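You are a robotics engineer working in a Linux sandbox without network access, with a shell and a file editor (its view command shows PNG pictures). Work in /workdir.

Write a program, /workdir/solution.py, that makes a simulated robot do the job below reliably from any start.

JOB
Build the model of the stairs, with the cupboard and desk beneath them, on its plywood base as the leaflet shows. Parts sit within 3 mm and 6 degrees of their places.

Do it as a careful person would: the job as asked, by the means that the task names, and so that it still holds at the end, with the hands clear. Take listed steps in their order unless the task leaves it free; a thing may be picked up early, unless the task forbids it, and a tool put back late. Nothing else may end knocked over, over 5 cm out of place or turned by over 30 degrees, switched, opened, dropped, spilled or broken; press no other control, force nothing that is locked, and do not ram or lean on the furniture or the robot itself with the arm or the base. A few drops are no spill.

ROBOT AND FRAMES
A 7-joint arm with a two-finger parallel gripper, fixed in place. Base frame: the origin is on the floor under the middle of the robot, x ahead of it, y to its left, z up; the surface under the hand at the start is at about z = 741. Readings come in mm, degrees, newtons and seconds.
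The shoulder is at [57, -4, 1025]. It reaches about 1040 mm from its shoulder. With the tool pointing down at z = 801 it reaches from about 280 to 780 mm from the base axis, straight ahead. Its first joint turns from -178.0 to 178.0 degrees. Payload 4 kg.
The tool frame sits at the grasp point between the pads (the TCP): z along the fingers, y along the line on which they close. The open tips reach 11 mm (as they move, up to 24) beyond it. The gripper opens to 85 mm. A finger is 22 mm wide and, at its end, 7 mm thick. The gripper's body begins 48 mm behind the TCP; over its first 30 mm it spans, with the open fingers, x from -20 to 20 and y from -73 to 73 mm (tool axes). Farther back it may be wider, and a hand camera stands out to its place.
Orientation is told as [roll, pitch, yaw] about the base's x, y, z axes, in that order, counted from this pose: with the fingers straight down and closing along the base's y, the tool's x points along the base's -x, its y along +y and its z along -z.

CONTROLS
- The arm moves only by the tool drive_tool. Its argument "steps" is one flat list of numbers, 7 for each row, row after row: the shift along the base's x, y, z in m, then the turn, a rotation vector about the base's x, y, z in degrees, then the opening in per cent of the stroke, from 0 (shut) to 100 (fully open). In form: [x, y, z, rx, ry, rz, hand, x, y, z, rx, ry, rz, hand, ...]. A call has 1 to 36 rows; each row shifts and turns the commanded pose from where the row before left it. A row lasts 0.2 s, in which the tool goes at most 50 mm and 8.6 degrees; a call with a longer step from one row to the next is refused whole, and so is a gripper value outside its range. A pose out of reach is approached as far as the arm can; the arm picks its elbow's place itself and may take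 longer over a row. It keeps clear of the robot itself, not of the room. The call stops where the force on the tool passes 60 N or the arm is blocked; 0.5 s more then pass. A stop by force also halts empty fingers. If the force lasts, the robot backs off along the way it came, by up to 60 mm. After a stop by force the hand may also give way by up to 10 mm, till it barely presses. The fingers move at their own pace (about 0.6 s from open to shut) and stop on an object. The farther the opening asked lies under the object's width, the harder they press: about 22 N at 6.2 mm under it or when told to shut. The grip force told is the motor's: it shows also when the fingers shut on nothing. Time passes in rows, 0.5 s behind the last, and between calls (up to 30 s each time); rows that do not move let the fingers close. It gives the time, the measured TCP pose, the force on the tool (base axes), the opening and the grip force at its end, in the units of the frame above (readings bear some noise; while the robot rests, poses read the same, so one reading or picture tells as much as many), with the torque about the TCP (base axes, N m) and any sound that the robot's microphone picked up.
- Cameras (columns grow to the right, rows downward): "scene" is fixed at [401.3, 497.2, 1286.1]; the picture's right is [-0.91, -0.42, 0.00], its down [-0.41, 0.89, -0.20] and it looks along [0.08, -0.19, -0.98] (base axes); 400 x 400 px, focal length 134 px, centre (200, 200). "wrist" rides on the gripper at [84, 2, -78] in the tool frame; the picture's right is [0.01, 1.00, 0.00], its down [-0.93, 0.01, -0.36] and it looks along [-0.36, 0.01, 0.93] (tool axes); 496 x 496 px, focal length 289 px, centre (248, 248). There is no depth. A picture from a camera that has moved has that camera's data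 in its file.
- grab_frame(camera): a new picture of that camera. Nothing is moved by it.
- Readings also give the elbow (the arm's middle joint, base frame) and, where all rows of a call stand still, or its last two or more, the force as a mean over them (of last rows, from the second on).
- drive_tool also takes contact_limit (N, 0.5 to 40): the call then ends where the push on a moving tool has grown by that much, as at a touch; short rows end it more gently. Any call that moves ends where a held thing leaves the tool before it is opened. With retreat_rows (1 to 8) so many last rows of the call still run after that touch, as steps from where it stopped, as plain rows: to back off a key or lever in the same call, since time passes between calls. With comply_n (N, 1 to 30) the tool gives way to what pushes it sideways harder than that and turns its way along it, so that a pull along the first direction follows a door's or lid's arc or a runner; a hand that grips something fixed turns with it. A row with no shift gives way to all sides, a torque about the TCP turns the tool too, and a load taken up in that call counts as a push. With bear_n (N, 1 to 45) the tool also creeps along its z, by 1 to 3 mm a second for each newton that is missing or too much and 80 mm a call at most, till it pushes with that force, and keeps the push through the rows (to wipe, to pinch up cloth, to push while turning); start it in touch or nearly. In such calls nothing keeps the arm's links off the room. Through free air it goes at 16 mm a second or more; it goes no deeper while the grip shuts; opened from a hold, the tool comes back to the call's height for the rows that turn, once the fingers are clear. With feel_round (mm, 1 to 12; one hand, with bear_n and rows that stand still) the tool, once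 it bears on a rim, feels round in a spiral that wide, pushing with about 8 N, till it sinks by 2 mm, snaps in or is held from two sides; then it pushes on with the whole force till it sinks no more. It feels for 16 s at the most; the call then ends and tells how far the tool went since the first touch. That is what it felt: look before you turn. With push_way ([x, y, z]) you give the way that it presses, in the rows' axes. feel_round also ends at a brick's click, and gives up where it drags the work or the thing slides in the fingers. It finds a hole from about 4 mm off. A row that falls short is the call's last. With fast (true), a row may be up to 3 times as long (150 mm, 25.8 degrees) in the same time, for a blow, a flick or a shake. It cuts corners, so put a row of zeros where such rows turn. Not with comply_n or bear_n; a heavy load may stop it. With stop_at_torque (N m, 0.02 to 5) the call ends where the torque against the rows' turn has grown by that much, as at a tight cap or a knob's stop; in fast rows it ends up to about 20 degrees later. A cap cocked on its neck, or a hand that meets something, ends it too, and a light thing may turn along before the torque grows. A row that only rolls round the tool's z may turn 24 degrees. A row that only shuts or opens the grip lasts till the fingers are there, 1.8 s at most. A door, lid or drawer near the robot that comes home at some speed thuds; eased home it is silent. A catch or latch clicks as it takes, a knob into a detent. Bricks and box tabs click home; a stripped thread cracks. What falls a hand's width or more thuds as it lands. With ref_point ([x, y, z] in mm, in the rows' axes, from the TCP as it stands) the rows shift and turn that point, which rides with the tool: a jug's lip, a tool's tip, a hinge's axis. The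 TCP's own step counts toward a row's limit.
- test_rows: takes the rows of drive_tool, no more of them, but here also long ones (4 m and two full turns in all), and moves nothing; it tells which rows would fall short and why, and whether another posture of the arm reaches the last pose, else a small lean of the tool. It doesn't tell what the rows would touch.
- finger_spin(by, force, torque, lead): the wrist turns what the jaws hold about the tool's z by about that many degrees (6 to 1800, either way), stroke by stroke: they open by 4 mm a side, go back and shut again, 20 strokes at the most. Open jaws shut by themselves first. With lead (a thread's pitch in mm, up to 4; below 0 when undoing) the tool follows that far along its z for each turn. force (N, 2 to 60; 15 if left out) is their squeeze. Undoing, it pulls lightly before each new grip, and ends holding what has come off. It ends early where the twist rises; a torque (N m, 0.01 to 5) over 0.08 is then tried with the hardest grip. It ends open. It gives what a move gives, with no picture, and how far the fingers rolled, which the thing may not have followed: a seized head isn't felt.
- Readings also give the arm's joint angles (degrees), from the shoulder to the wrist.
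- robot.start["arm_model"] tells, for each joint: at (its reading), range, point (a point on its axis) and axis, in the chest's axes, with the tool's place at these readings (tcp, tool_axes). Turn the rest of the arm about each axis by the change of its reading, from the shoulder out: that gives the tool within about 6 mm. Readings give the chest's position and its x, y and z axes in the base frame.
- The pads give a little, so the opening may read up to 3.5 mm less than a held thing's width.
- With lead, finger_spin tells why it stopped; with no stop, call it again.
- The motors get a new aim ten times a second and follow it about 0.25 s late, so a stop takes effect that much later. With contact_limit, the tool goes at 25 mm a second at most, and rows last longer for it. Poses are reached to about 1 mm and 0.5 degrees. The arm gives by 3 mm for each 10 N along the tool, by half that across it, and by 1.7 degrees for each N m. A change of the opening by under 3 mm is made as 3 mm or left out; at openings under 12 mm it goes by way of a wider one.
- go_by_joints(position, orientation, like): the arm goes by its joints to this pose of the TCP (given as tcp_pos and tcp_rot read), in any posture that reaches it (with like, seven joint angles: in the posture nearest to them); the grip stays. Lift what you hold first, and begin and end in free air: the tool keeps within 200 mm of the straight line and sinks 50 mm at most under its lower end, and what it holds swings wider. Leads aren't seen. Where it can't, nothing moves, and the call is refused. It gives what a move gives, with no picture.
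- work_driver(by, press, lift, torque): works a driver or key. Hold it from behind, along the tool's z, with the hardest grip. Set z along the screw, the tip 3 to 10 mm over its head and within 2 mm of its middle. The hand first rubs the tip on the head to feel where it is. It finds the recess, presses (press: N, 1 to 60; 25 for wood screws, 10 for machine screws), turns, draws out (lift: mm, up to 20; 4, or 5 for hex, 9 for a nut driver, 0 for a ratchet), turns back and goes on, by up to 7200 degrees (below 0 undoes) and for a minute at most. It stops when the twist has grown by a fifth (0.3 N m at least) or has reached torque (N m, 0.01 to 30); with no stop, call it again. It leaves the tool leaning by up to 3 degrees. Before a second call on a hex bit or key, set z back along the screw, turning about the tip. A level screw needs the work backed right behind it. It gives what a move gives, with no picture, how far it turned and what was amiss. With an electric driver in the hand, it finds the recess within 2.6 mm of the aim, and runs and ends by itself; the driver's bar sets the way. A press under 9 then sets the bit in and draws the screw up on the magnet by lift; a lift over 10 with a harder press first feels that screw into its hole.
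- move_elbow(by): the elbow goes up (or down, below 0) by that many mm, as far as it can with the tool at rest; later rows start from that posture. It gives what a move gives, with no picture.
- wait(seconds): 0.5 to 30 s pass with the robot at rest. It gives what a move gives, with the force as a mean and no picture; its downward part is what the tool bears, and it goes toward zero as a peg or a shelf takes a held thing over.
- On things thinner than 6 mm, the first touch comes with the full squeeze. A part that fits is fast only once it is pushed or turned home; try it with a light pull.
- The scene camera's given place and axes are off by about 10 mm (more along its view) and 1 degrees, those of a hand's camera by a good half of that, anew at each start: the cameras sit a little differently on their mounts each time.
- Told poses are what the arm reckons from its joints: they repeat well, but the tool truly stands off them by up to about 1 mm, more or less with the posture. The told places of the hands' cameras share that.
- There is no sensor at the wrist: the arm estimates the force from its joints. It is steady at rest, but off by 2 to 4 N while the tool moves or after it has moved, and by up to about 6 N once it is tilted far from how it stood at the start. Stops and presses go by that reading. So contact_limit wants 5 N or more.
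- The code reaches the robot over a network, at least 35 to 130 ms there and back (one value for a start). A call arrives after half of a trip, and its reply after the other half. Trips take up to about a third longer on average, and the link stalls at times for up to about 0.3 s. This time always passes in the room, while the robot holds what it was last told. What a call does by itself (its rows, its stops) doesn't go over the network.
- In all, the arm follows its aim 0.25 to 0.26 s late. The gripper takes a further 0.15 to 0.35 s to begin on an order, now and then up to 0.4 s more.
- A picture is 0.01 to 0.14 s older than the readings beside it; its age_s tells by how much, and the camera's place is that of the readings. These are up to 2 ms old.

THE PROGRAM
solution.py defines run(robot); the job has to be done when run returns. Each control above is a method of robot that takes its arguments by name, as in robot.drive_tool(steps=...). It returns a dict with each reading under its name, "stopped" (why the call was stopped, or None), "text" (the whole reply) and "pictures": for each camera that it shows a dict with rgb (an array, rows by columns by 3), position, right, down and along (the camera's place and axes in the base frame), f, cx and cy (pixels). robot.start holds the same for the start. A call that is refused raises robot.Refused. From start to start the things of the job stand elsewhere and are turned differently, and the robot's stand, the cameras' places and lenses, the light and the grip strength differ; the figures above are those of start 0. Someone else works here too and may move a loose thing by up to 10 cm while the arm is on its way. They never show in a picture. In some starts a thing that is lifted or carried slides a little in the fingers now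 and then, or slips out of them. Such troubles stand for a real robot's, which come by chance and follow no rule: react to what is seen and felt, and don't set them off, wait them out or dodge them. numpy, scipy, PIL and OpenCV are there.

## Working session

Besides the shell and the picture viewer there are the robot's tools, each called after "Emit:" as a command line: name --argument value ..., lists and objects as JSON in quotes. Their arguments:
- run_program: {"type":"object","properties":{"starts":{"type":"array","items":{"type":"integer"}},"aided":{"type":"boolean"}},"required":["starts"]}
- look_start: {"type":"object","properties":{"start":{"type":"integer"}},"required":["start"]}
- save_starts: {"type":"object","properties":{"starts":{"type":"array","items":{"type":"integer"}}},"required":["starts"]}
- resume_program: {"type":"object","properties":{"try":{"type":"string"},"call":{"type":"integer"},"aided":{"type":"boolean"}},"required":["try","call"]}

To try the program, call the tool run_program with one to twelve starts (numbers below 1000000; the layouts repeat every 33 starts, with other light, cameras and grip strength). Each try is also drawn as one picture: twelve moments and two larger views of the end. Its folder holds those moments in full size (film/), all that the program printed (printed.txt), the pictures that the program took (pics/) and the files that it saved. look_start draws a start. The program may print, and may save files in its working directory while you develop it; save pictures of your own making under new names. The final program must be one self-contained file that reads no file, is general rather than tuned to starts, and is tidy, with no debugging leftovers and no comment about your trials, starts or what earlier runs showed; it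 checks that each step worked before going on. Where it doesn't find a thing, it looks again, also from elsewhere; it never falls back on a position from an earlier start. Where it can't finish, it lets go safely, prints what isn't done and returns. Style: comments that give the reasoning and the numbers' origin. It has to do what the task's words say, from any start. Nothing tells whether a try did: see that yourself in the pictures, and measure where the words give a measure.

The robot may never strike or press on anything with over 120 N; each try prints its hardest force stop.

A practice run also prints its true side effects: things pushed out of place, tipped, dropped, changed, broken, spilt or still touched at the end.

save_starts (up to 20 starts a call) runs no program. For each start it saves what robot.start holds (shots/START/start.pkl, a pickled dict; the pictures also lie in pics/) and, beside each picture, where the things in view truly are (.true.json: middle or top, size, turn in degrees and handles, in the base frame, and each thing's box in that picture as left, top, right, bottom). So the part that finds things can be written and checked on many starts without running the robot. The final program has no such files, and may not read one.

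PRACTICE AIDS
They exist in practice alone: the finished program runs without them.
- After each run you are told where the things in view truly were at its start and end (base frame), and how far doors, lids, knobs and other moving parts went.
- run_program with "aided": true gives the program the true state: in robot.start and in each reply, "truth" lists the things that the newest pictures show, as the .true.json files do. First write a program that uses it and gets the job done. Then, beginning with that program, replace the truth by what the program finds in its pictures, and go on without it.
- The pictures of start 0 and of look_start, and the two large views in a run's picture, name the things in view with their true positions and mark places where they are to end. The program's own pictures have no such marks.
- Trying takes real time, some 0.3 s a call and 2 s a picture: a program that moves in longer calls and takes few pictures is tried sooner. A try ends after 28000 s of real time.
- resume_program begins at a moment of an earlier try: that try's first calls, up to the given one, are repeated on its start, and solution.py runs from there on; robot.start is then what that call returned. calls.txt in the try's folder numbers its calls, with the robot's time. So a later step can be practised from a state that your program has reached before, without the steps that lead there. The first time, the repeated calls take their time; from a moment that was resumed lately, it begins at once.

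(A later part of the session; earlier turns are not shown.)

```bash
cd /workdir; cat src/60*.py src/70*.py
```

```text
# ----------------------------------------------------------------------------
# Moving among the things on the bench.
# ----------------------------------------------------------------------------

class Trouble(Exception):
    """A step did not work as planned."""


class Replan(Trouble):
    """A part lies otherwise than was thought, and its pose has been put right."""


class Stuck(Trouble):
    """There is no plan for a step."""


class Room:
    """Clearance tests against (shape, pose) obstacles and the bench top, whose pose is `top`."""

    ENOUGH = 20.0

    def __init__(self, obstacles, top):
        self.obstacles, self.level = obstacles, inv(top)[2]
        corners = [apply(T, shape.corners) for shape, T in obstacles]
        self.low = np.array([c.min(0) for c in corners]) - self.ENOUGH
        self.high = np.array([c.max(0) for c in corners]) + self.ENOUGH

    def height(self, points):
        return (points @ self.level[:3]).min() + self.level[3]

    def gap(self, points):
        least = self.ENOUGH
        for k in np.flatnonzero(((self.low < points.max(0)) & (self.high > points.min(0))).all(1)):
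            shape, T = self.obstacles[k]
            local = apply(inv(T), points)
            local = local[((local > shape.low - least) & (local < shape.high + least)).all(1)]
            if len(local):
                least = min(least, shape.distance(local).min())
        return least

    def arm_gap(self, T):
        """For the hand's body and the forearm. Their sizes are estimates, so 6 mm are taken off."""
        axis = along_line(wrist_of(T) + SHOULDER, posture(T)[1], 25)
        points = np.vstack([apply(T, HAND_BODY)] + [axis + 50 * side for side in (EX, -EX, EY, -EY, EZ, -EZ)])
        return min(self.gap(points), self.height(points)) - 6

    def hand_gap(self, T, cloud):
        """For the whole arm, with `cloud` for the fingers and what they hold."""
        points = apply(T, cloud)
        return min(self.gap(points), self.height(points), self.arm_gap(T))


class Mover:
    """Knows where things are and takes the hand from place to place without touching them."""

    def __init__(self, robot, parts):
        self.arm, self.parts = Arm(robot), parts
        self.base = self.leaflet = None
        self.held = self.in_hand = None      # the part between the fingers and its pose in the tool frame
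        self.unknown = []                    # space that has not been looked at yet

    @property
    def top(self):
        return self.base @ shift(z=-BASE_THICK)

    def on_mat(self, T):
        x, y, _ = apply(inv(self.top), T[:3, 3])
        return MAT_X[0] + 40 < x < MAT_X[1] - 40 and MAT_Y[0] + 30 < y < MAT_Y[1] - 100

    def things(self, but=()):
        """The base, the leaflet and the parts at rest, as (shape, pose)."""
        found = [(BASE, self.base), (LEAFLET, self.leaflet)]
        found += [(p.shape, p.pose) for p in self.parts if p is not self.held and p not in but]
        return [(shape, T) for shape, T in found if T is not None]

    def blockers(self, but=()):
        """All that may hide something from the hand's camera just now."""
        held = [] if self.held is None or self.held in but else [(self.held.shape, self.arm.tool @ self.in_hand)]
        return self.things(but) + held + [(rack, self.base) for rack in RACKS]

    def room(self, but=()):
        fixed = [(shape, self.base) for shape in RACKS + SURROUNDINGS + self.unknown]
        return Room(self.things(but) + fixed, self.top)

    def load(self):
        fingers = finger_cloud(round(max(self.arm.opening, self.arm.grip)))
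        return fingers if self.held is None else np.vstack([fingers, apply(self.in_hand, self.held.shape.cloud)])

    def route(self, goal):
        """Up, across and down, as low as leaves 12 mm all round. None if there is no such way."""
        room, cloud, start = self.room(), self.load(), self.arm.aim

        def free(A, B, margin):
            return all(slack(T) > least and room.hand_gap(T, cloud) > margin for T in swing(A, B, 14))
        least = min(slack(start), 0) - 3
        leaving, arriving = (min(room.hand_gap(T, cloud) - 1.5, 5) for T in (start, goal))
        for height in np.arange(min(start[2, 3], goal[2, 3]), self.top[2, 3] + 480, 15):
            A, B = (within_reach(shift(z=max(height - T[2, 3], 0)) @ T) for T in (start, goal))
            if free(A, B, 12):
                return [start, A, B, goal] if free(start, A, leaving) and free(goal, B, arriving) else None
        return None

    def travel(self, goal, corners=None):
        for _ in range(3):
            corners = corners or self.route(goal)
            if corners is None:
                raise Trouble("there is no free way for the arm")
            path = []
            for A, B in zip(corners, corners[1:]):
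                if not np.allclose(A, B):
                    leg = swing(A, B, 40 if self.held is None else 30)
                    path += leg + leg[-1:]        # a still row, or the lagging arm would cut the corner
            arrived = self.arm.glide(path or [goal])
            self.check_hold()
            self.raise_elbow()
            if arrived:
                return
            corners = None
        raise Trouble("the arm does not get to its place")

    def check_hold(self):
        arm, part = self.arm, self.held
        if part is not None and (arm.opening < 1.5 or "left the tool" in str(arm.stopped)):
            part.pose, self.held = arm.tool @ self.in_hand, None
            raise Trouble(f"the {part.kind.name} slipped out of the fingers")

    def raise_elbow(self):
        """The elbow swings aside near a joint's stop and stays there; the reach tests want it up."""
        arm = self.arm
        sunk = posture(arm.tool)[1][2] - arm.elbow[2]
        if sunk > 25 and slack(arm.tool) > 20:
            with contextlib.suppress(arm.robot.Refused):
                arm.note(arm.robot.move_elbow(by=float(sunk)))

    def look_at(self, point, distance, heading, slant=21.0, target=None):
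        """A picture of a point, from as near to the wanted viewpoint as reach and room allow.

        The camera stands on the `heading` side and looks down `slant` off the vertical (21 with the fingers
        straight down). Viewpoints from which the `target` part is hidden are passed over.
        """
        room, cloud, camera = self.room(), self.load(), self.arm.camera @ self.arm.mount
        blockers = self.things([target])
        sights = np.array([point]) if target is None else apply(target.pose, target.shape.skin[::5])
        choices = itertools.product(range(-180, 180, 20), (0, -10, -21, -35, -50, 12), (0, 30, 70, 120, 190))
        cost = {c: abs(c[0]) / 40 + abs(c[1]) / 12 + c[2] / 40 for c in choices}
        best = (np.inf, None)
        for choice in sorted(cost, key=cost.get):
            if cost[choice] >= best[0]:
                break
            T = hand_axes(heading + choice[0], slant + choice[1] - 21)
            T = pose(point - apply(T @ camera, (distance + choice[2]) * EZ)) @ T
            if slack(T) > 2 and room.hand_gap(T, cloud) > 13:
                hidden = np.mean(~in_sight(sights, (T @ camera)[:3, 3], blockers))
                if cost[choice] + 8 * hidden < best[0]:
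                    corners = self.route(T)
                    best = (cost[choice] + 8 * hidden, corners) if corners else best
        if best[1] is None:
            raise Trouble("the camera cannot be brought there")
        self.travel(best[1][-1], best[1])
        return self.arm.view()


# ----------------------------------------------------------------------------
# Getting to know the bench: the base, the camera's mount, the leaflet, the parts.
# ----------------------------------------------------------------------------

# Till they have been found, parts as high as a string may stand anywhere round the base, and the leaflet behind it.
UNSEEN = [Shape("white", [solid], spacing=100.0) for solid in (
    fitting(-360, 90, 380, 680, 170), fitting(350, 90, 360, 680, 115), fitting(0, -170, 340, 160, 115),
    Solid([(x, y, z - BASE_THICK) for x in (-380, 380) for y, z in ((70, 0), (220, 270), (430, 270), (430, 0))]))]


class Finder(Mover):

    def heading(self, angle):
        """A bearing in the model frame as a bearing in the robot's."""
        return bearing(self.base[:2, 0]) + angle

    def unfold(self):
        """Start from the elbow-up posture, high over the bench, with the camera on the hand's far side."""
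        arm = self.arm
        azimuth = bearing(arm.tool[:3, 3] - SHOULDER)
        high = apply(turn(azimuth * EZ), (400, 0, 70)) + SHOULDER
        arm.glide([shift(z=high[2] - arm.aim[2, 3]) @ arm.aim])
        T = pose(high) @ hand_axes(azimuth)
        arm.note(arm.robot.go_by_joints(position=high.tolist(), orientation=[0.0, 0.0, float(wrap(azimuth + 180))],
                                        like=[float(j) for j in posture(T)[0]]))
        arm.aim = arm.tool

    def find_base(self):
        """Roughly, from the fixed camera; if that fails, with the hand's camera from all along the bench."""
        def best_in(views):
            survey = Survey(views, shift(z=741), (50, 800), (-450, 750))
            fits = [fit(BASE, T @ turn(half * EZ), views, [9, 9, 10, 0.5, 0.5, 3], reaches=(3, 2, 1.5, 1.5))
                    for T in survey.candidates(BASE, shift(z=BASE_THICK), 360, 5) for half in (0, 180)]
            return max(((f.support * colour_match(BASE, f.pose, views), f.pose) for f in fits
                        if apply(inv(f.pose), SHOULDER)[1] < 0), key=lambda scored: scored[0])
        score, self.base = best_in([View(self.arm.picture("scene"))])
        self.unfold()
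        self.unknown = UNSEEN

    def refit_base(self, views, freedom, mount_freedom, reaches=(6, 4, 2.5, 1.5, 1.5)):
        found = fit(BASE, self.base, views, freedom, pose(self.base[:3, 3]), self.things()[1:], reaches, mount_freedom)
        self.base, self.arm.mount[:] = found.pose, self.arm.mount @ found.mount
        return found

    def calibrate(self):
        """The camera sits some 5 mm off its told place. Views of the base from all sides show by how much."""
        arm = self.arm
        self.base = pose(self.base[:3, 3]) @ turn(self.heading(0) * EZ)
        views = [self.look_at(self.base[:3, 3], 310, self.heading(90))]
        starts = [self.base @ shift(x, y) for x in (-24, -8, 8, 24) for y in (-24, -12, 0, 12, 24)]
        self.base = max((fit(BASE, T, views, [15, 15, 15, 1e-4, 1e-4, 3], reaches=(10, 6, 4, 2.5, 1.5)) for T in starts),
                        key=lambda f: f.support).pose
        for x, distance, angle, slant in ((0, 310, 220, 21), (-30, 290, 170, 5), (0, 300, -40, 21), (40, 240, 10, 40),
                                          (-50, 215, 0, 21), (60, 215, 90, 21), (55, 215, 180, 21)):
            views.append(self.look_at(apply(self.base, x * EX), distance, self.heading(angle), slant))
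            self.refit_base(views, [5, 5, 5, 1e-4, 1e-4, 1], [5, 5, 5, 0.7, 0.7, 0.7], (14, 10, 6, 4, 2.5, 1.5))

        # Pictures tell the camera's height over the base, but only a touch tells the fingers'.
        arm.grip = 13.0
        above = self.base @ shift(45, -10, tip_reach(arm.grip) + 14) @ hand_axes(180)
        self.travel(above)
        if arm.drive(straight(above, shift(z=-24) @ above, 1.5), contact_limit=6):
            raise Trouble("the base is not where it seems to be")
        error = shift(z=apply(inv(self.base) @ arm.tool, tip_reach(arm.opening) * EZ)[2])
        arm.glide([above])
        told = above @ arm.camera
        self.base, arm.mount[:] = error @ self.base, inv(told) @ error @ told @ arm.mount
        found = self.refit_base(views, [2, 2, 1e-4, 1e-4, 1e-4, 0.5], [2, 2, 2, 0.3, 0.3, 0.3])
        note("calibrated", found.support, error[2, 3], ps(self.base), ps(arm.mount))

    def overview(self):
        """Pictures of the whole mat from above."""
        self.arm.grip = STROKE
        spots = [(x, -130) for x in (0, -220, -420)] + [(x, 110) for x in (-420, -220, 0, 200, 380)]
        spots = apply(self.top, [(x, y, 0) for x, y in spots + [(380, -130), (200, -130)]])
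        return [self.look_at(spot, 340, bearing(spot - SHOULDER), 8) for spot in spots]

    def find_leaflet(self, views):
        """The hand has to keep off the leaflet. Its lower corners are bright inside and dark outside."""
        rim = [(x, 0, 0, 1) for x in range(-195, 196, 39)] + [(210 * s, h, -s, 0) for s in (-1, 1) for h in (15, 35, 55)]
        x, h, dx, dh = np.transpose(rim)
        sheet = shift(z=5.4) @ turn(60 * EX)
        inside, outside = (apply(sheet, np.c_[x + step * dx, h + step * dh, 0 * x]) for step in (6, -6))
        places = np.array(list(itertools.product(range(-200, 200, 5), range(70, 300, 4), [0])))
        scored = []
        for yaw in np.arange(-30, 30.1, 1.5):
            points = apply(self.top, apply(turn(yaw * EZ), np.array([inside, outside]))[:, None] + places[:, None])
            score = np.zeros(len(places))
            for view in views:
                uv = view.project(points)
                (a, a_free), (b, b_free) = ([sample(image, p) for image in (view.rgb[..., 1], view.free)] for p in uv)
                score += (np.log((a + 9.0) / (b + 9.0)).clip(-0.7, 0.7) * (a_free & b_free)).sum(1)
            scored.append((score.max(), self.top @ shift(*places[score.argmax()]) @ turn(yaw * EZ)))
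        start = max(scored, key=lambda s: s[0])[1]
        found = fit(LEAFLET, start, views, [5, 5, 0.5, 0.3, 0.3, 2], pose(start[:3, 3]))
        note("leaflet", found.support, ps(inv(self.top) @ found.pose))
        self.leaflet = found.pose

    def search(self, views, missing, xs, ys):
        """Give poses to as many of the missing parts as the views show in a patch of the mat."""
        for view in views:
            view.blot_out(LEAFLET, self.leaflet)       # its drawings look like parts
        survey = Survey(views, self.top, xs, ys)
        # Parts with more features go first, so that a plainer shape is not laid on them.
        for kind in (OPEN_STRINGS, WALL_STRINGS, CUPBOARDS, WELLS, NEWELS, BALUSTERS, TREADS, LIDS, LEGS, RAILS):
            wanted, shape, scored = [p for p in missing if p.kind is kind], kind.shape, []
            things, blockers = self.things(), self.blockers()
            for rest in kind.rests if wanted else ():
                upright_post = not shape.flat_sided and abs(rest[2, 2]) > 0.9
                for T in survey.candidates(shape, rest, 0 if upright_post else 360, len(wanted) + 6):
                    if not overlaps(shape, T, things):
                        near = best_views(views, shape, T, blockers)
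                        for tilt, doubt in ((0.2, 0), (5, 0.03)):       # it lies as in `rest` unless clearly not
                            found = fit(shape, T, near, [3, 3, 3, tilt, tilt, 4], None, blockers, (4, 3, 2, 1.5, 1.5))
                            colour = min(1.0, colour_match(shape, found.pose, near, blockers) / 0.6)
                            scored.append((found.support * colour - doubt, found.pose))
            for score, T in sorted(scored, key=lambda s: -s[0]):
                if not overlaps(shape, T, self.things()):
                    note("found" if wanted else "   next", kind.name, score, ps(inv(self.top) @ T))
                    if not wanted or score < 0.45:
                        break
                    wanted.pop(0).pose = kind.nearest_twin(T, self.top @ kind.rests[0])

    def rise(self):
        """Open the empty hand and take it straight up, over the height of any loose part."""
        arm = self.arm
        arm.glide(swing(arm.aim, shift(z=max(self.top[2, 3] + 210 - arm.aim[2, 3], 0)) @ arm.aim, 25))
        arm.grip = STROKE

    def find_again(self, part):
        """Look round the place where a part was last seen, and failing that over the whole mat."""
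        self.rise()
        if part.pose is not None:
            x, y, _ = apply(inv(self.top) @ part.pose, part.shape.centre)
            part.pose, spot = None, apply(self.top, (x, y, 0))
            views = [self.look_at(spot, 320, bearing(spot - SHOULDER) + side, 18) for side in (-80, 0, 80)]
            note("find again", [view.id for view in views])
            self.search(views, [part], (x - 200, x + 200), (y - 200, y + 200))
        if part.pose is None:
            self.search(self.overview(), [part], MAT_X, MAT_Y)
        if part.pose is None:
            raise Trouble(f"the {part.kind.name} cannot be found")


def overlaps(shape, T, things):
    """Whether a shape would reach into one of the things, or lie under it."""
    points = apply(T, shape.skin[::2])
    inside = np.any([other.distance(apply(inv(U), points)) < -0.7 for other, U in things], 0)
    same = any(norm(apply(U, other.centre) - apply(T, shape.centre)) < 12 for other, U in things)
    return same or inside.mean() > 0.12 or in_sight(points, points[0] + 1e3 * EZ, things).mean() < 0.3


def best_views(views, shape, T, blockers):
    """The four views that show most of a shape, the best last."""
    points = apply(T, shape.skin[::4])
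    return sorted(views, key=lambda view: view.shows(points, blockers).mean() / norm(view.eye - points.mean(0)))[-4:]
```

```bash
cd /workdir; cat src/80*.py src/90*.py
```

```text
# ----------------------------------------------------------------------------
# Taking parts.
# ----------------------------------------------------------------------------

Access = collections.namedtuple("Access", "cost twin opening")
Plan = collections.namedtuple("Plan", "cost grip pick place")
Push = collections.namedtuple("Push", "cost path before after")     # the part's poses round the path's last step
NO_ACCESS = Access(np.inf, None, None)
PUSHER_OPENING = 13.0


def best_plan(kind, picks, places):
    """The grip that best serves both for taking a part and for putting it down, or None."""
    best = Plan(np.inf, None, None, None)
    for k, grip in enumerate(kind.grips):
        if grip.cost + 1 < best.cost and grip.cost + picks(k).cost < best.cost:
            best = min(best, Plan(grip.cost + picks(k).cost + places(k).cost, grip, picks(k), places(k)),
                       key=lambda plan: plan.cost)
    return best if best.grip else None


class Picker(Finder):

    def access(self, room, T, kind, grip, sides=()):
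        """The best way for the hand to hold a part at pose T by a grip, and to come or go with open fingers."""
        options = []
        for k, twin in enumerate(kind.twins):
            tool = T @ twin @ grip.pose
            # The tips may skim the mat: the arm gives way by a millimetre for 2 N.
            if norm(wrist_of(tool)) > LONGEST or room.height(apply(tool, finger_cloud(grip.width))) < -1.2:
                continue
            spare = min(slack(tool), slack(shift(z=kind.entry + 22) @ tool), slack(tool @ shift(z=-35)))
            if spare > 0:
                off_side = min((abs(wrap(bearing(tool[:2, 0]) - self.heading(s))) for s in sides), default=0)
                awkward = angle_between(tool[:3, 2], -EZ) / 60 + abs(posture(tool)[0][6]) / 300 + ramp(spare, 20, 0)
                reversed_ = k > 0 and kind.shape.flat_sided
                options.append((awkward + off_side / 60 + 1.2 * reversed_, twin, tool))
        best = NO_ACCESS
        for cost, twin, tool in sorted(options, key=lambda option: option[0]):
            way = [tool @ shift(z=-back) for back in (0, 12, 24, 40)]
            if cost < best.cost and room.gap(apply(tool, finger_cloud(grip.width))) > 0.2 and all(
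                    room.arm_gap(U) > 0 for U in way[::3]):
                for play in (8, 5, 3):
                    opening = grip.width + 2 * play
                    gap = min(play, *(room.gap(apply(U, finger_cloud(opening))) for U in way))
                    if room.height(apply(tool, finger_cloud(opening))) > -1.5 and gap > 0.5:
                        best = min(best, Access(cost + 4 / (gap + 0.5), twin, opening), key=lambda a: a.cost)
        return best

    def holds(self, part, T, sides=()):
        """The access to a part at pose T, as a function of the grip's number."""
        room = self.room([part])
        return functools.cache(lambda k: self.access(room, T, part.kind, part.kind.grips[k], sides))

    def final_holds(self, part):
        return self.holds(part, self.base @ part.place @ part.release, part.kind.camera)

    def remeasure(self, part, views):
        """Refine a resting part's pose. The newest view alone has to bear it out: the part may have been moved."""
        blockers = self.blockers([part])
        freedom = [4, 4, 1, 1, 1, 4] if len(views) == 1 else [3, 3, 2, 1, 1, 3]
        found = fit(part.shape, part.pose, views, freedom, blockers=blockers)
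        newest = fit(part.shape, found.pose, views[-1:], [0.3] * 6, blockers=blockers, reaches=(1.5,))
        colour = colour_match(part.shape, found.pose, views[-1:], blockers)
        note(" remeasure", views[-1].id, found.support, newest.support, int(newest.count), colour, ps(inv(self.base) @ found.pose))
        mark(views[-1], part.shape, found.pose)
        if newest.support * min(1.0, colour / 0.5) < 0.3:
            raise Trouble(f"the {part.kind.name} is not where it was")
        part.pose = found.pose
        if part.kind is LIDS and len(views) == 1:      # from above, its thin lip hardly tells its front from its back
            other = fit(LID, found.pose @ turn(180 * EZ, -1.4 * EY), views, freedom, blockers=blockers)
            if other.support * colour_match(LID, other.pose, views, blockers) > found.support * colour + 0.04:
                part.pose = other.pose
                raise Replan("the desk lid lies the other way round")

    def pick(self, part, plan):
        arm, grip = self.arm, plan.grip
        part.pose = part.pose @ plan.pick.twin
        note("pick", part.kind.name, plan.cost, grip.cost, plan.pick.cost, plan.place.cost, plan.pick.opening, plan.place.opening, ps(grip.pose))

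        # The camera on its way in cannot tell depth from a shift along the pads; a look from the side can.
        tool = part.pose @ grip.pose
        side = bearing(tool[:2, 0]) - np.copysign(80, posture(tool)[0][6])
        arm.grip = STROKE
        views = [self.look_at(apply(part.pose, part.shape.centre), 130 + part.shape.radius, side, 35, part)]
        self.remeasure(part, views)
        overlap = tip_reach(grip.width) - apply(inv(grip.pose), part.shape.cloud)[:, 2].min()
        back = shift(z=-min(overlap, 25) - 12)
        arm.grip = plan.pick.opening
        self.travel(part.pose @ grip.pose @ back)
        views.append(arm.view())
        self.remeasure(part, views)

        tool = part.pose @ grip.pose
        arrived = arm.drive([tool @ back] + straight(tool @ back, tool, 5), contact_limit=8)
        note(" at", ps(inv(tool) @ arm.tool), arm.force)
        if arrived or norm((arm.tool - tool)[:3, 3]) < 2:
            arm.set_grip(0)
        note(" shut", arm.opening, ps(inv(tool) @ arm.tool), arm.force, arm.robot.last["finger_force"])
        if not -min(4.5, grip.width / 2) < arm.opening - grip.width < 2.5:
            self.withdraw(plan.pick.opening)
            raise Trouble(f"the fingers did not close on the {part.kind.name}")
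        self.held, self.taken = part, (part.pose, plan.pick.opening)
        self.in_hand = self.gripped = inv(grip.pose)
        arm.glide(straight(arm.aim, shift(z=24) @ arm.aim, 6))
        self.measure_held()

    def measure_held(self):
        """See how the part sits in the hand. The pads fix it across their faces, but it may slide down and turn."""
        self.check_hold()
        view, shape, blockers = self.arm.view(), self.held.shape, self.blockers([self.held])
        pads = view.tool @ shift(z=tip_reach(view.opening) - 10)
        before, down = inv(pads) @ view.tool @ self.gripped, unit(-pads[2, :3] * (1, 0, 1))

        def slid(found):
            slide = inv(pads) @ found.pose @ inv(before)
            return norm(slide[:3, 3]) + norm(turn_between(np.eye(4), slide))

        def tried(slide, start):
            return fit(shape, pads @ slide @ inv(pads) @ start, [view], [0.5, 0.4, 0.6, 0.5, 0.8, 0.4], pads, blockers,
                       (4, 2.5, 1.5, 1.5))
        drops, asides = [pose(d * down) for d in range(0, 16, 3)], [pose(d * np.cross(EY, down)) for d in range(-6, 7, 3)]
        turns, cants = [turn(a * EY) for a in range(-12, 13, 3)], [turn(a * EX) for a in range(-6, 7, 3)]
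        found = tried(np.eye(4), pads @ before)
        for shifts, twists in ((drops, turns), (asides, turns[2:-2]), ([inv(drops[1])] + drops[:2], cants)):
            # Edges behind the part bear out many a pose by chance, so a slide has to be seen clearly.
            found = max([found] + [tried(A @ B, found.pose) for A in shifts for B in twists if not np.allclose(A, B)],
                        key=lambda f: f.support - 0.03 * np.sqrt(slid(f)))
        note(" held", view.id, found.support, int(found.count), ps(inv(pads) @ found.pose @ inv(before)), view.opening, against(view, self.held, found.pose))
        mark(view, self.held.shape, found.pose)
        if found.support < 0.35:
            raise Trouble(f"the {self.held.kind.name} has turned in the fingers")
        self.in_hand = inv(view.tool) @ found.pose
        if slid(found) > 2:
            self.gripped = self.in_hand
        return view

    def withdraw(self, opening):
        self.arm.set_grip(opening)
        self.arm.glide(straight(self.arm.aim, self.arm.aim @ shift(z=-35), 9))

    def let_go(self, opening):
        arm, part = self.arm, self.held
        part.pose, self.held = arm.tool @ self.in_hand, None
        arm.drive([pose(arm.tool[:3, 3], arm.aim[:3, :3])])      # the arm stops pushing before the fingers part
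        self.withdraw(opening)

    def set_down(self, T, opening):
        """Lower the held part to a pose till it touches, and let go."""
        arm = self.arm
        self.travel(shift(z=30) @ T @ inv(self.in_hand))
        with contextlib.suppress(Trouble):
            self.measure_held()
        if self.held is not None:
            tool = T @ inv(self.in_hand)
            arm.drive(straight(shift(z=20) @ tool, shift(z=-6) @ tool, 2), contact_limit=5)
            note(" down", ps(inv(tool) @ arm.tool), arm.force, bool(arm.stopped))
            self.let_go(opening)

    def stopovers(self, part):
        """Places to put a part down for a new grip, the best first: (pose at release, pose at rest)."""
        if part.kind is RAILS:
            # Across the emptied post rack the hand can lean far enough to stand the rail up. Its bar
            # rights itself from 40 degrees, so the hand need not lie down all the way.
            for roll, skew, x in itertools.product((27, 32), (0, 15, -15, 30, -30, 40, -40), (267, 223, 308, 348, 388)):
                for side, sign in itertools.product((-90, 90), (-1, 1)):
                    T = self.base @ shift(x, -180, POST_RACK.high[2] + 5) @ turn((side + skew) * EZ) @ shift(x=6)
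                    yield T @ shift(z=1.5) @ turn(sign * roll * EX) @ inv(RAIL_AXES), T @ inv(RAIL_AXES)
            return
        shape, spots = part.shape, []
        others = np.vstack([apply(inv(self.top) @ T, other.cloud) for other, T in self.blockers([part])])[:, :2]
        for spot in itertools.product(range(-480, 481, 30), range(-170, 200, 30)):
            free, place = norm(others - spot).min() - shape.radius, apply(self.top, (*spot, 0))
            if free > 10:
                strain = abs(norm((place - SHOULDER)[:2]) - 520) / 100
                spots.append((norm(place - part.pose[:3, 3]) / 300 + 40 / free + strain ** 2, spot))
        rest = part.kind.rests[0]
        rest = pose(-apply(rest, shape.centre) * (1, 1, 0) - apply(rest, shape.corners)[:, 2].min() * EZ) @ rest
        # A flat part that was taken deep between a rack's bars has to fall the last few millimetres.
        for drop, (_, spot) in itertools.product((0, 7) if part.kind in FLAT_KINDS else (0,), sorted(spots)[:6]):
            poses = [self.top @ shift(*spot) @ turn(yaw * EZ) @ rest for yaw in range(0, 360, 20)]
            for T in sorted(poses, key=lambda T: norm(turn_between(part.pose, T))):
                yield shift(z=drop) @ T, T

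    def regrip(self, part):
        """Move a part to where it can be taken for its place. False if there is no way to do so."""
        here, final = self.holds(part, part.pose), self.final_holds(part)

        def ways():
            for k, (release, rest) in enumerate(self.stopovers(part)):
                first = best_plan(part.kind, here, self.holds(part, release))
                second = first and best_plan(part.kind, final, self.holds(part, rest))
                if second:
                    yield first.cost + second.cost + k / 50, first, release, rest
        best = min(itertools.islice(ways(), 12), key=lambda way: way[0], default=None)
        if best is None:
            return False
        _, plan, release, rest = best
        note("stopover", best[0], ps(inv(self.base) @ release))
        self.pick(part, plan)
        self.set_down(release @ plan.place.twin, plan.place.opening)
        part.pose = rest
        return True

    def settled(self, shape, level):
        """How a flat part comes to rest on mat and racks, from a pose on the mat that may cut through them."""
        points = apply(inv(self.base) @ level, np.vstack([shape.cloud, shape.skin, shape.edges[:, 0]]))
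        ground = np.full(len(points), -BASE_THICK)
        for bar in (bar for rack in RACKS for bar in rack.solids):
            over = bar.distance(points * (1, 1, 0) + (1 - BASE_THICK) * EZ) < 0
            ground[over] = np.maximum(ground[over], bar.corners[:, 2].max())
        centre = apply(inv(self.base) @ level, shape.centre)
        arms = np.c_[np.ones(len(points)), (points - centre)[:, :2]]
        lift, dx, dy = linprog([1, 0, 0], -arms, points[:, 2] - ground, bounds=(None, None)).x
        return self.base @ shift(z=lift) @ turn(np.degrees([dy, -dx, 0]), centre) @ inv(self.base) @ level

    def pushes(self, room, part):
        """Pushes on the sides of a flat part along which it meets nothing.

        A push through the middle goes straight. One at a distance y from it also turns the part, by y / r**2
        a millimetre, where r is the part's mean radius (the usual model of sliding with friction).
        """
        shape, T = part.shape, part.pose
        points, spin = apply(T, shape.cloud), np.degrees(1 / (0.55 * shape.radius) ** 2)
        up = T[:3, :3] @ part.kind.rests[0][2, :3]
        level = turn(turn_onto(up, EZ), apply(T, shape.centre)) @ T
        level = shift(z=-room.height(apply(level, shape.corners))) @ level
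        others = Room(self.things([part]), self.top)
        least = min(others.gap(points) - 0.5, 8)
        for side, share in itertools.product((0, 90, 180, 270), (0, -0.6, 0.6)):
            middle = pose(apply(T, shape.centre)) @ turn((bearing(level[:2, 0]) + side) * EZ)
            local = apply(inv(middle), points)
            y = share * local[:, 1].max()
            near = local[abs(local[:, 1] - y) < FINGER_WIDTH / 2]
            edge = near[near[:, 0] < near[:, 0].min() + 4].min(0)
            path = [middle @ shift(edge[0], y + np.sign(y) * FINGER_WIDTH / 2, edge[2])]
            step, M, before = middle @ shift(x=10) @ turn(-10 * y * spin * EZ) @ inv(middle), np.eye(4), T
            for n in range(1, 6 if share else 19):
                M = step @ M
                after = self.settled(shape, M @ level)
                climbs = apply(after - before, shape.centre)[2] > 2 or up @ middle[:3, 0] < -0.1
                if climbs or others.gap(apply(after, shape.cloud)) < least or not self.on_mat(after):
                    break
                path = path + [M @ path[0]]
                if n in (2, 3, 5, 8, 12, 18):
                    # Where a part is turned or ends propped up, the outcome is less sure.
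                    yield Push(n / 5 + 1.5 * abs(share) + norm(turn_between(M @ level, after)) / 10, path, before, after)
                before = after

    def pusher_path(self, room, part, path):
        """The tool's poses that bring the nearly shut fingertips along a pusher's poses, or None."""
        fingers, ahead, foot = finger_cloud(PUSHER_OPENING), path[0][:3, 0], room.height(path[0][None, :3, 3])
        outward = np.cross(unit((path[0][:3, 3] - SHOULDER) * (1, 1, 0)), EZ)
        tilts = [outward * a for a in (0, 10, 20, 30, 40)] + [v * a for a in (15, 25) for v in circle(0, 0, 0, 1, 8)]
        for tilt, quarter, height in itertools.product(tilts, (180, 0, 90, 270), (max(foot - 3, 0), foot + 1.5)):
            tool = pose(path[0][:3, 3]) @ turn(tilt) @ hand_axes(bearing(ahead) + quarter)
            tool = tool @ shift(z=-tip_reach(PUSHER_OPENING))
            tool = shift(z=height - room.height(apply(tool, fingers))) @ tool
            way_in = np.vstack([fingers - back * EZ for back in (0, 15, 35)])
            while part.shape.distance(apply(inv(part.pose) @ tool, way_in)).min() < 4:
                tool = pose(-2 * ahead) @ tool
            tools = [tool @ shift(z=-35), tool] + [pose((U - path[0])[:3, 3] + 5 * ahead) @ tool for U in path]
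            if all(slack(U) > 0 and room.gap(apply(U, fingers)) > 0.5 and room.arm_gap(U) > 2 for U in tools):
                return tools
        return None

    def push(self, part):
        """Push a flat part that cannot be gripped where it lies to a better place. False if there is no way to."""
        arm, room = self.arm, self.room([part])
        options = sorted(self.pushes(room, part), key=lambda option: option.cost)

        def grip_cost(T):
            plan = best_plan(part.kind, self.holds(part, T), lambda k: Access(0, None, None))
            return plan.cost if plan else np.inf

        def strain(option):
            reach = norm((option.after[:3, 3] - SHOULDER)[:2])
            return abs(reach - 550) / 5 - room.gap(apply(option.after, part.shape.cloud)) - option.cost

        # Best is a push that is enough even if it falls a step short; next, the one that eases things most.
        cost, tools, T = np.inf, None, None
        for option in options:
            way = option.cost + 2 < cost and self.pusher_path(room, part, option.path)
            if way:
                total = grip_cost(option.before)
                total = 1000 + strain(option) if np.isinf(total) else option.cost + max(total, grip_cost(option.after))
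                if total < cost:
                    cost, tools, T = total, way, option.after
        if tools is None:
            return False
        note("slide", cost < 500, len(tools) - 3, ps(inv(self.top) @ part.pose), ps(inv(self.top) @ T), ps(inv(self.top) @ tools[1]))
        arm.grip = PUSHER_OPENING
        self.travel(tools[0])
        self.remeasure(part, [arm.view()])
        if arm.drive(straight(tools[0], tools[1], 5), contact_limit=8) or norm((arm.tool - tools[1])[:3, 3]) < 2:
            arm.drive(tools[2:], contact_limit=12)
        note(" slid", arm.force, ps(inv(tools[-1]) @ arm.tool))
        clear = pose(0.4 * (tools[-2] - tools[-1])[:3, 3]) @ arm.aim
        arm.glide([clear, clear, clear @ shift(z=-35)])
        part.pose = T
        self.find_again(part)
        return True


# ----------------------------------------------------------------------------
# Building.
# ----------------------------------------------------------------------------

# Where a part is aimed, try by try. Slots leave 0.3 mm a side, which is about as true as the arm lands.
AIMS = [(0, 0)] * 3 + [circle(0, 0, 0, radius, n)[k, :2] for radius, n in ((0.6, 4), (1.2, 6)) for k in range(n)]


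class Builder(Picker):

    def sight(self, part, view):
        """The model frame as this view shows it, so that the arm's and the camera's errors cancel."""
        members = [(BASE, np.eye(4))] + [(p.shape, inv(self.base) @ p.pose) for p in self.parts if p.fitted]
        found = fit(Group(members), self.base, [view], [1.5, 1.5, 0.3, 0.05, 0.05, 0.4], self.base @ part.place,
                    self.blockers(), (4, 2.5, 1.5, 1.5))
        note(" sight", view.id, found.support, int(found.count), ps(inv(self.base @ part.place) @ found.pose @ part.place))
        for shape, T in members:
            mark(view, shape, found.pose @ T)
        return found.pose

    def swung(self, tread, view, model):
        """How far a tread's free hole is off the string's under it: till its post is in, it swings on its pin."""
        found = fit(TREAD, model @ inv(self.base) @ tread.pose, [view], [0.3, 0.3, 0.05, 0.05, 0.05, 3],
                    model @ tread.place @ shift(y=STRING_Y), self.blockers([tread]))
        tread.pose = self.base @ inv(model) @ found.pose
        off = apply(inv(model @ tread.place) @ found.pose, -STRING_Y * EY)[:2] + (0, STRING_Y)
        note(" swung", found.support, int(found.count), off)
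        return off

    def seat(self, part, plan):
        """Lower the held part onto its pins or into its slots. Where it stops high, lift it, look and aim anew."""
        arm, entry, model = self.arm, part.kind.entry, self.base
        place = part.place @ part.release @ plan.place.twin

        def tool_at(height, aside=(0, 0)):
            return model @ shift(*aside, height) @ place @ inv(self.in_hand)
        self.travel(tool_at(entry + 16))
        for aim in [None] + AIMS:
            view = self.measure_held()
            model = self.sight(part, view)
            mouth = np.zeros(2) if part.shape.flat_sided else self.swung(part.mates[0], view, model)
            arm.glide([tool_at(entry + 3, mouth + (0 if aim is None else aim))])
            self.check_hold()
            note(" hover", ps(inv(model) @ arm.tool @ self.in_hand @ inv(pose((0, 0, 0), place[:3, :3])) - pose(place[:3, 3], np.zeros((3, 3)))), arm.force)
            if aim is None:
                continue
            path = []
            if mouth.any():
                # The tenon enters the tread and then brings it round over the string's hole.
                path = straight(arm.aim, tool_at(entry - 3, mouth + aim), 1.5) + [tool_at(entry - 4.5, aim)] * 2
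            arm.drive(path + straight(path[-1] if path else arm.aim, tool_at(-7, aim), 1.5), contact_limit=6)
            self.check_hold()
            height = (inv(model) @ arm.tool @ self.in_hand - place)[2, 3]
            note(" down", ps(inv(model) @ arm.tool @ self.in_hand @ inv(pose((0, 0, 0), place[:3, :3])) - pose(place[:3, 3], np.zeros((3, 3)))), arm.force, bool(arm.stopped))
            if height < min(entry / 3, 3):
                return self.let_go(plan.place.opening)
            arm.glide([shift(z=max(entry - height, 0) + 3) @ arm.aim])
        raise Trouble(f"the {part.kind.name} does not go in")

    def inspect(self, part):
        """Whether the part is seen in its place."""
        view = self.arm.view()
        goal, blockers = self.sight(part, view) @ part.place, self.blockers([part])
        found = fit(part.shape, goal, [view], [1, 1, 1, 1, 1, 2], blockers=blockers)
        mark(view, part.shape, found.pose)
        off = inv(goal) @ found.pose
        note("INSPECT", part.kind.name, found.support, int(found.count), colour_match(part.shape, found.pose, [view], blockers), ps(off), against(view, part, goal))
        part.fitted = found.support > 0.45 and norm(off[:3, 3]) < 2.5 and norm(turn_between(goal, found.pose)) < 4
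        if part.fitted:
            part.pose = self.base @ part.place @ (off if part.kind is TREADS else np.eye(4))
        return part.fitted

    def alike(self, part):
        """The loose parts that can stand in for a part. One that lies on the model has to go first."""
        loose = [p for p in self.parts if p.kind is part.kind and not p.fitted and p.pose is not None]
        return [p for p in loose if (abs(apply(inv(self.base), p.pose[:3, 3])[:2]) < BASE.high[:2]).all()] or loose

    def choose(self, part):
        """Let the like part that is easiest to get at be this one. Gives its plan, or None."""
        final = self.final_holds(part)
        plans = [(best_plan(p.kind, self.holds(p, p.pose), final), p) for p in self.alike(part)]
        plan, best = min(plans, key=lambda option: option[0].cost if option[0] else np.inf)
        part.pose, best.pose = best.pose, part.pose
        return plan

    def bring_within_reach(self, part):
        """For a part that no grip takes straight to its place."""
        for move, T in itertools.product((self.regrip, self.push), [p.pose for p in self.alike(part)]):
            other = next(p for p in self.parts if p.pose is T)
            part.pose, other.pose = other.pose, part.pose
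            if move(part):
                return
        raise Stuck(f"the {part.kind.name} lies where the hand cannot take it")

    def fit_part(self, part):
        lost, last = part.pose is None, None
        for _ in range(12):
            try:
                if self.held is not None:
                    self.set_down(*self.taken)
                if lost:
                    self.find_again(part)
                plan, lost = self.choose(part), False
                if plan:
                    self.pick(part, plan)
                    self.seat(part, plan)
                    if self.inspect(part):
                        return
                    raise Trouble(f"the {part.kind.name} does not sit in its place")
                self.bring_within_reach(part)
            except Trouble as trouble:
                note("TROUBLE", trouble)
                print(f"Trying again: {trouble}.")
                if part.pose is None or isinstance(trouble, Stuck) and str(trouble) == last:
                    raise
                last = str(trouble)
                lost = not isinstance(trouble, Replan)
        raise Trouble(f"the {part.kind.name} could not be fitted")

    def prepare(self):
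        self.find_base()
        self.calibrate()
        views = self.overview()
        self.find_leaflet(views)
        self.search(views, self.parts, MAT_X, (MAT_Y[0], 330))
        self.unknown = []

    def review(self):
        """Look the model over from its open sides, for a later step may have upset an earlier part."""
        self.rise()
        views = [self.look_at(apply(self.base, (x, -20, z)), 270, self.heading(angle), slant) for x, z, angle, slant in
                 ((-50, 70, -140, 50), (40, 50, -100, 65), (60, 50, -30, 65), (50, 170, -60, 45))]
        for part in self.parts:
            goal = self.base @ part.place
            found = fit(part.shape, goal, views, [1, 1, 1, 1, 1, 2], blockers=self.blockers([part]))
            note("REVIEW", part.kind.name, found.support, int(found.count), ps(inv(goal) @ found.pose), min((against(v, part, goal) for v in views), key=lambda s: len(s) or 999))
            for view in views: mark(view, part.shape, found.pose)


def run(robot):
    builder = Builder(robot, leaflet_steps())
    try:
        builder.prepare()
        for part in builder.parts:
            builder.fit_part(part)
        builder.review()
    except Trouble as trouble:
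        print(f"Stopped: {trouble}.")
```

```bash
cd /workdir; ls tools; cat tools/devlog.py tools/e2.py tools/t11.py tools/dev.py tools/sm.py tools/ed.py tools/res.py
```

```text
ba.py
col.py
dev.py
devlog.py
e1.py
e2.py
ed.py
geo.py
land.py
m1.py
m2.py
m3.py
m4.py
m5.py
m6.py
m7.py
mont.py
mosaic.py
pfit.py
racks.py
res.py
see.py
show.py
sm.py
t1.py
t10.py
t11.py
t12.py
t13.py
t2.py
t3.py
t4.py
t5.py
t6.py
t7.py
t8.py
t9.py
top.py
xlib.py


# ---- DEV ----
import pickle, time, traceback, os, base64
np.set_printoptions(precision=2,suppress=True,linewidth=200)
LOG=[];CHECK={};RESUME=None
class Spy:
    def __init__(s,r): s.r=r; s.n=0; s.start=r.start; s.Refused=r.Refused; s.last=r.start; s.truth=None
    def __getattr__(s,k):
        f=getattr(s.r,k)
        def g(**kw):
            s.n+=1
            try: o=f(**kw)
            except s.r.Refused as e: note('REFUSED',k,e); raise
            if o.get('truth') is not None: s.truth=o['truth']
            if k!='grab_frame':
                s.last=o
                extra=[l for l in o['text'].split('\n') if l.split(':')[0] not in('t','tcp_pos','tcp_rot','force','torque','opening','finger_force','joint angles','elbow','chest position','chest axes') and not l.startswith('joints allow') and 'as much as was asked' not in l and 'mean' not in l[:30] and l.strip()]
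                if extra or k!='drive_tool': note(f'  [{s.n}]',k,' / '.join(extra)[:300])
            return o
        return g
_view=Arm.view
def _logged(self):
    v=_view(self); v.id=len(LOG); v.truth=self.robot.truth
    LOG.append(dict(jpg=cv2.imencode('.jpg',v.rgb,[1,93,cv2.IMWRITE_JPEG_SAMPLING_FACTOR,cv2.IMWRITE_JPEG_SAMPLING_FACTOR_444])[1],f=v.f,told=v.told,tool=v.tool,opening=v.opening,call=self.robot.n,truth=self.robot.truth))
    return v
Arm.view=_logged
def checkpoint(b,name):
    a=b.arm;CHECK[name]=dict(call=a.robot.n,aim=a.aim,grip=a.grip,camera=a.camera,mount=a.mount.copy(),parts=[(p.pose,p.fitted) for p in b.parts],held=b.parts.index(b.held) if b.held else None,
        own={k:(tuple(v) if isinstance(v,Grip) else v) for k,v in vars(b).items() if k not in('arm','parts','held','unknown')})
    note('== checkpoint',name,'call',a.robot.n,'t',a.robot.last['t'],'real',int(time.time()-T0))
def begin(robot):
    global T0;T0=time.time()
    robot=Spy(robot)
    if not RESUME: return Builder(robot,leaflet_steps())
    c=pickle.loads(base64.b64decode(RESUME));robot.n=c['call'];robot.start=robot.wait(seconds=.5)
    b=Builder(robot,leaflet_steps());restore(b,c);return b
def restore(b,c):
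    a=b.arm;a.aim,a.grip,a.camera,a.mount=c['aim'],c['grip'],c['camera'],c['mount'];vars(b).update(c['own'])
    for p,(T,f) in zip(b.parts,c['parts']): p.pose,p.fitted=T,f
    b.held=None if c['held'] is None else b.parts[c['held']];b.unknown=[]
def finish(b):
    pickle.dump(dict(log=LOG,base=b.base,mount=b.arm.mount,marks=MARKS,check=CHECK),open('log.pkl','wb'))
    open('notes.txt','w').write('\n'.join(NOTES)+'\n')
def run(robot):
    b=begin(robot)
    try:
        if not RESUME: b.prepare()
        for k,p in enumerate(b.parts):
            if not p.fitted:
                checkpoint(b,str(k));b.fit_part(p)
        checkpoint(b,'19');b.review()
    except Exception: note(traceback.format_exc());print(traceback.format_exc()[-100:])
    checkpoint(b,'end');finish(b)
# offline dry run of the planner through a whole layout
from dev import *
import core
def dry(b,only=None,say=print):
    out=[]
    b.pick=lambda part,plan:None;b.set_down=lambda *a:None;b.travel=lambda *a:None;b.remeasure=lambda *a:None;b.find_again=lambda p:None
    a=b.arm;a.view=lambda:None;a.drive=a.glide=lambda *x,**k:True;a.force=0
    for k,p in enumerate(b.parts):
        s='';t=time.time()
        if (only is None or k in only) and not p.fitted:
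            for it in range(7):
                plan=b.choose(p)
                if plan: s+=f'{plan.cost:.1f}';break
                n=len(NOTES)
                try: b.bring_within_reach(p)
                except Trouble: s+='STUCK';break
                l=[x for x in NOTES[n:] if x.startswith(('slide','stopover'))][0]
                s+='R' if l.startswith('stop') else ('S' if 'True' in l else 's')+l.split()[2]+','
            else: s+='LOOP'
            out.append(f'{k}:{s}'+(f'({time.time()-t:.0f}s)' if time.time()-t>5 else ''))
        p.pose,p.fitted=b.base@p.place,True
    return ' '.join(out)
if __name__=='__main__':
    ECHO[0]='-v' in sys.argv
    for run in sys.argv[1:]:
        if run[0]!='-':
            b,D,V=offline(*(run.split(':')+['0'])[:2]);print(run,dry(b),flush=True)
import sys; sys.path.insert(0,'/workdir'); sys.path.insert(0,'/workdir/tools')
import pickle, json, time, os
from core import *
from PIL import Image
np.set_printoptions(precision=2,suppress=True,linewidth=170)
def x1views():
    L=pickle.load(open('/workdir/data/x1j.pkl','rb'))
    m=twist(np.load('/workdir/data/x1_cal.npy'));V=[]
    for l in L:
        l['pic']['rgb']=cv2.imdecode(l['pic']['jpg'],1);V.append(View(l['pic'],m,pose(l['p'],l['R']),l['opening']))
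    return V,m
def overlay(v,items,size=470,crop=True,blockers=(),label='',mask=False,pad=15,raw=False):
    uvs=[v.project(apply(T,v.outline(s,T,[b for b in blockers if b[1] is not T])[0])) for s,T in items]
    H=v.rgb.shape[0];a=np.vstack(uvs) if uvs else np.zeros((0,2))
    if crop and len(a): c=(a.min(0)+a.max(0))/2;h=(a.max(0)-a.min(0)).max()/2+pad
    else: c=np.array([H/2,H/2]);h=H/2
    k=size/(2*h);M=np.array([[k,0,-(c[0]-h)*k],[0,k,-(c[1]-h)*k]])
    rgb=v.rgb.copy()
    if mask: rgb[...,2][v.free==0]=130
    im=cv2.warpAffine(rgb,M,(size,size),flags=cv2.INTER_CUBIC)
    for j,uv in enumerate([] if raw else uvs):
        for p in (uv-(c-h))*k: cv2.circle(im,tuple(int(round(q*8)) for q in p),6,[(0,255,255),(255,0,255),(255,0,0),(0,90,255),(0,255,0)][j%5],-1,cv2.LINE_AA,3)
    cv2.putText(im,label,(3,14),0,.45,(255,255,0),1);return im
def sheet(ims,cols=4,out='/workdir/v/a.png'):
    ims=list(ims)
    while len(ims)%cols: ims.append(ims[0]*0)
    Image.fromarray(np.vstack([np.hstack(ims[i:i+cols]) for i in range(0,len(ims),cols)])).save(out)
def load(run):
    D=pickle.load(open(f'/workdir/runs/{run}/log.pkl','rb'));V=[]
    for l in D['log']:
        T=l['told'];rgb=cv2.imdecode(l['jpg'],1);v=View(dict(rgb=rgb,f=l['f'],cx=rgb.shape[1]/2,cy=rgb.shape[0]/2,position=T[:3,3],right=T[:3,0],down=T[:3,1],along=T[:3,2]),D['mount'],l['tool'],l['opening']);v.truth=l.get('truth');v.id=len(V);v.log=l;V.append(v)
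    return D,V
ECHO[0]=True
def offline(run,name):
    D,V=load(run);c=D['check'][name]
    b=Builder.__new__(Builder);a=b.arm=Arm.__new__(Arm);b.parts=leaflet_steps()
    a.aim,a.grip,a.camera,a.mount=c['aim'],c['grip'],c['camera'],c['mount'];a.tool=a.aim;a.opening=a.grip;vars(b).update(c['own'])
    for p,(T,f) in zip(b.parts,c['parts']): p.pose,p.fitted=T,f
    b.held=None if c['held'] is None else b.parts[c['held']];b.unknown=[]
    return b,D,V
# sm.py RUN... : one line a part: tries, troubles
import sys,glob,re
for a in sys.argv[1:]:
  for d in sorted(glob.glob(f'/workdir/runs/{a}*')):
    try: L=open(d+'/notes.txt').read().split('\n')
    except OSError: continue
    f=[float(re.search(r' (-?\d\.\d\d) ',l)[1]) for l in L if l.startswith('found')][:19];nx=[float(re.search(r' (-?\d\.\d\d) ',l)[1]) for l in L if l.startswith('   next')]
    out=f"{d.split('/')[-1]} found {len(f)} min {min(f,default=0)} false {max(nx,default=0)} |";rv=[]
    for l in L:
        if l.startswith('== check'): out+=f" {l.split()[2]}:"+(l.split()[-1] if 'end' in l else '')
        elif l.startswith(' down'): out+='.'
        elif l.startswith('stopover'): out+='R'
        elif l.startswith('slide'): out+='S'
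        elif l.startswith(' held'):
            v=[float(x) for x in re.search(r'\((.*?)\)',l)[1].replace('|','').split()]
            if sum(x*x for x in v)>6: out+=f"~{l.split()[1]}"
        elif l.startswith('TROUBLE'): out+='['+' '.join(l.split()[-4:])+']'
        elif l.startswith('REVIEW'):
            v=[float(x) for x in re.search(r'\((.*?)\)',l)[1].replace('|','').split()];rv.append((float(re.search(r' (\d\.\d\d) ',l)[1]),sum(x*x for x in v[:3])**.5,sum(x*x for x in v[3:])**.5))
        elif 'Error' in l or 'Trouble:' in l or 'REFUSED' in l: out+=' !!'+l[-70:]
    if rv: out+=' review sup %.2f off %.1f rot %.1f'%(min(r[0] for r in rv),max(r[1] for r in rv),max(r[2] for r in rv))
    print(re.sub(r' \d+:\.(?= )','',out))
def sub(f,*pairs):
    import glob
    f,=glob.glob(f'/workdir/src/{f}*');s=open(f).read()
    for a,b in zip(pairs[::2],pairs[1::2]):
        if isinstance(a,tuple):
            i=s.index(a[0]);j=s.index(a[1],i) if a[1] else len(s);s=s[:i]+b+s[j:]
        else:
            assert s.count(a)==1,(s.count(a),a);s=s.replace(a,b)
    open(f,'w').write(s)
# res.py RUN CHECKPOINT : append the saved state to solution.py, print the call number
import sys,pickle,base64
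c=pickle.load(open(f'/workdir/runs/{sys.argv[1]}/log.pkl','rb'))['check'][sys.argv[2]]
open('/workdir/solution.py','a').write(f"\nRESUME={base64.b64encode(pickle.dumps(c))!r}\n");print('call',c['call'])
```

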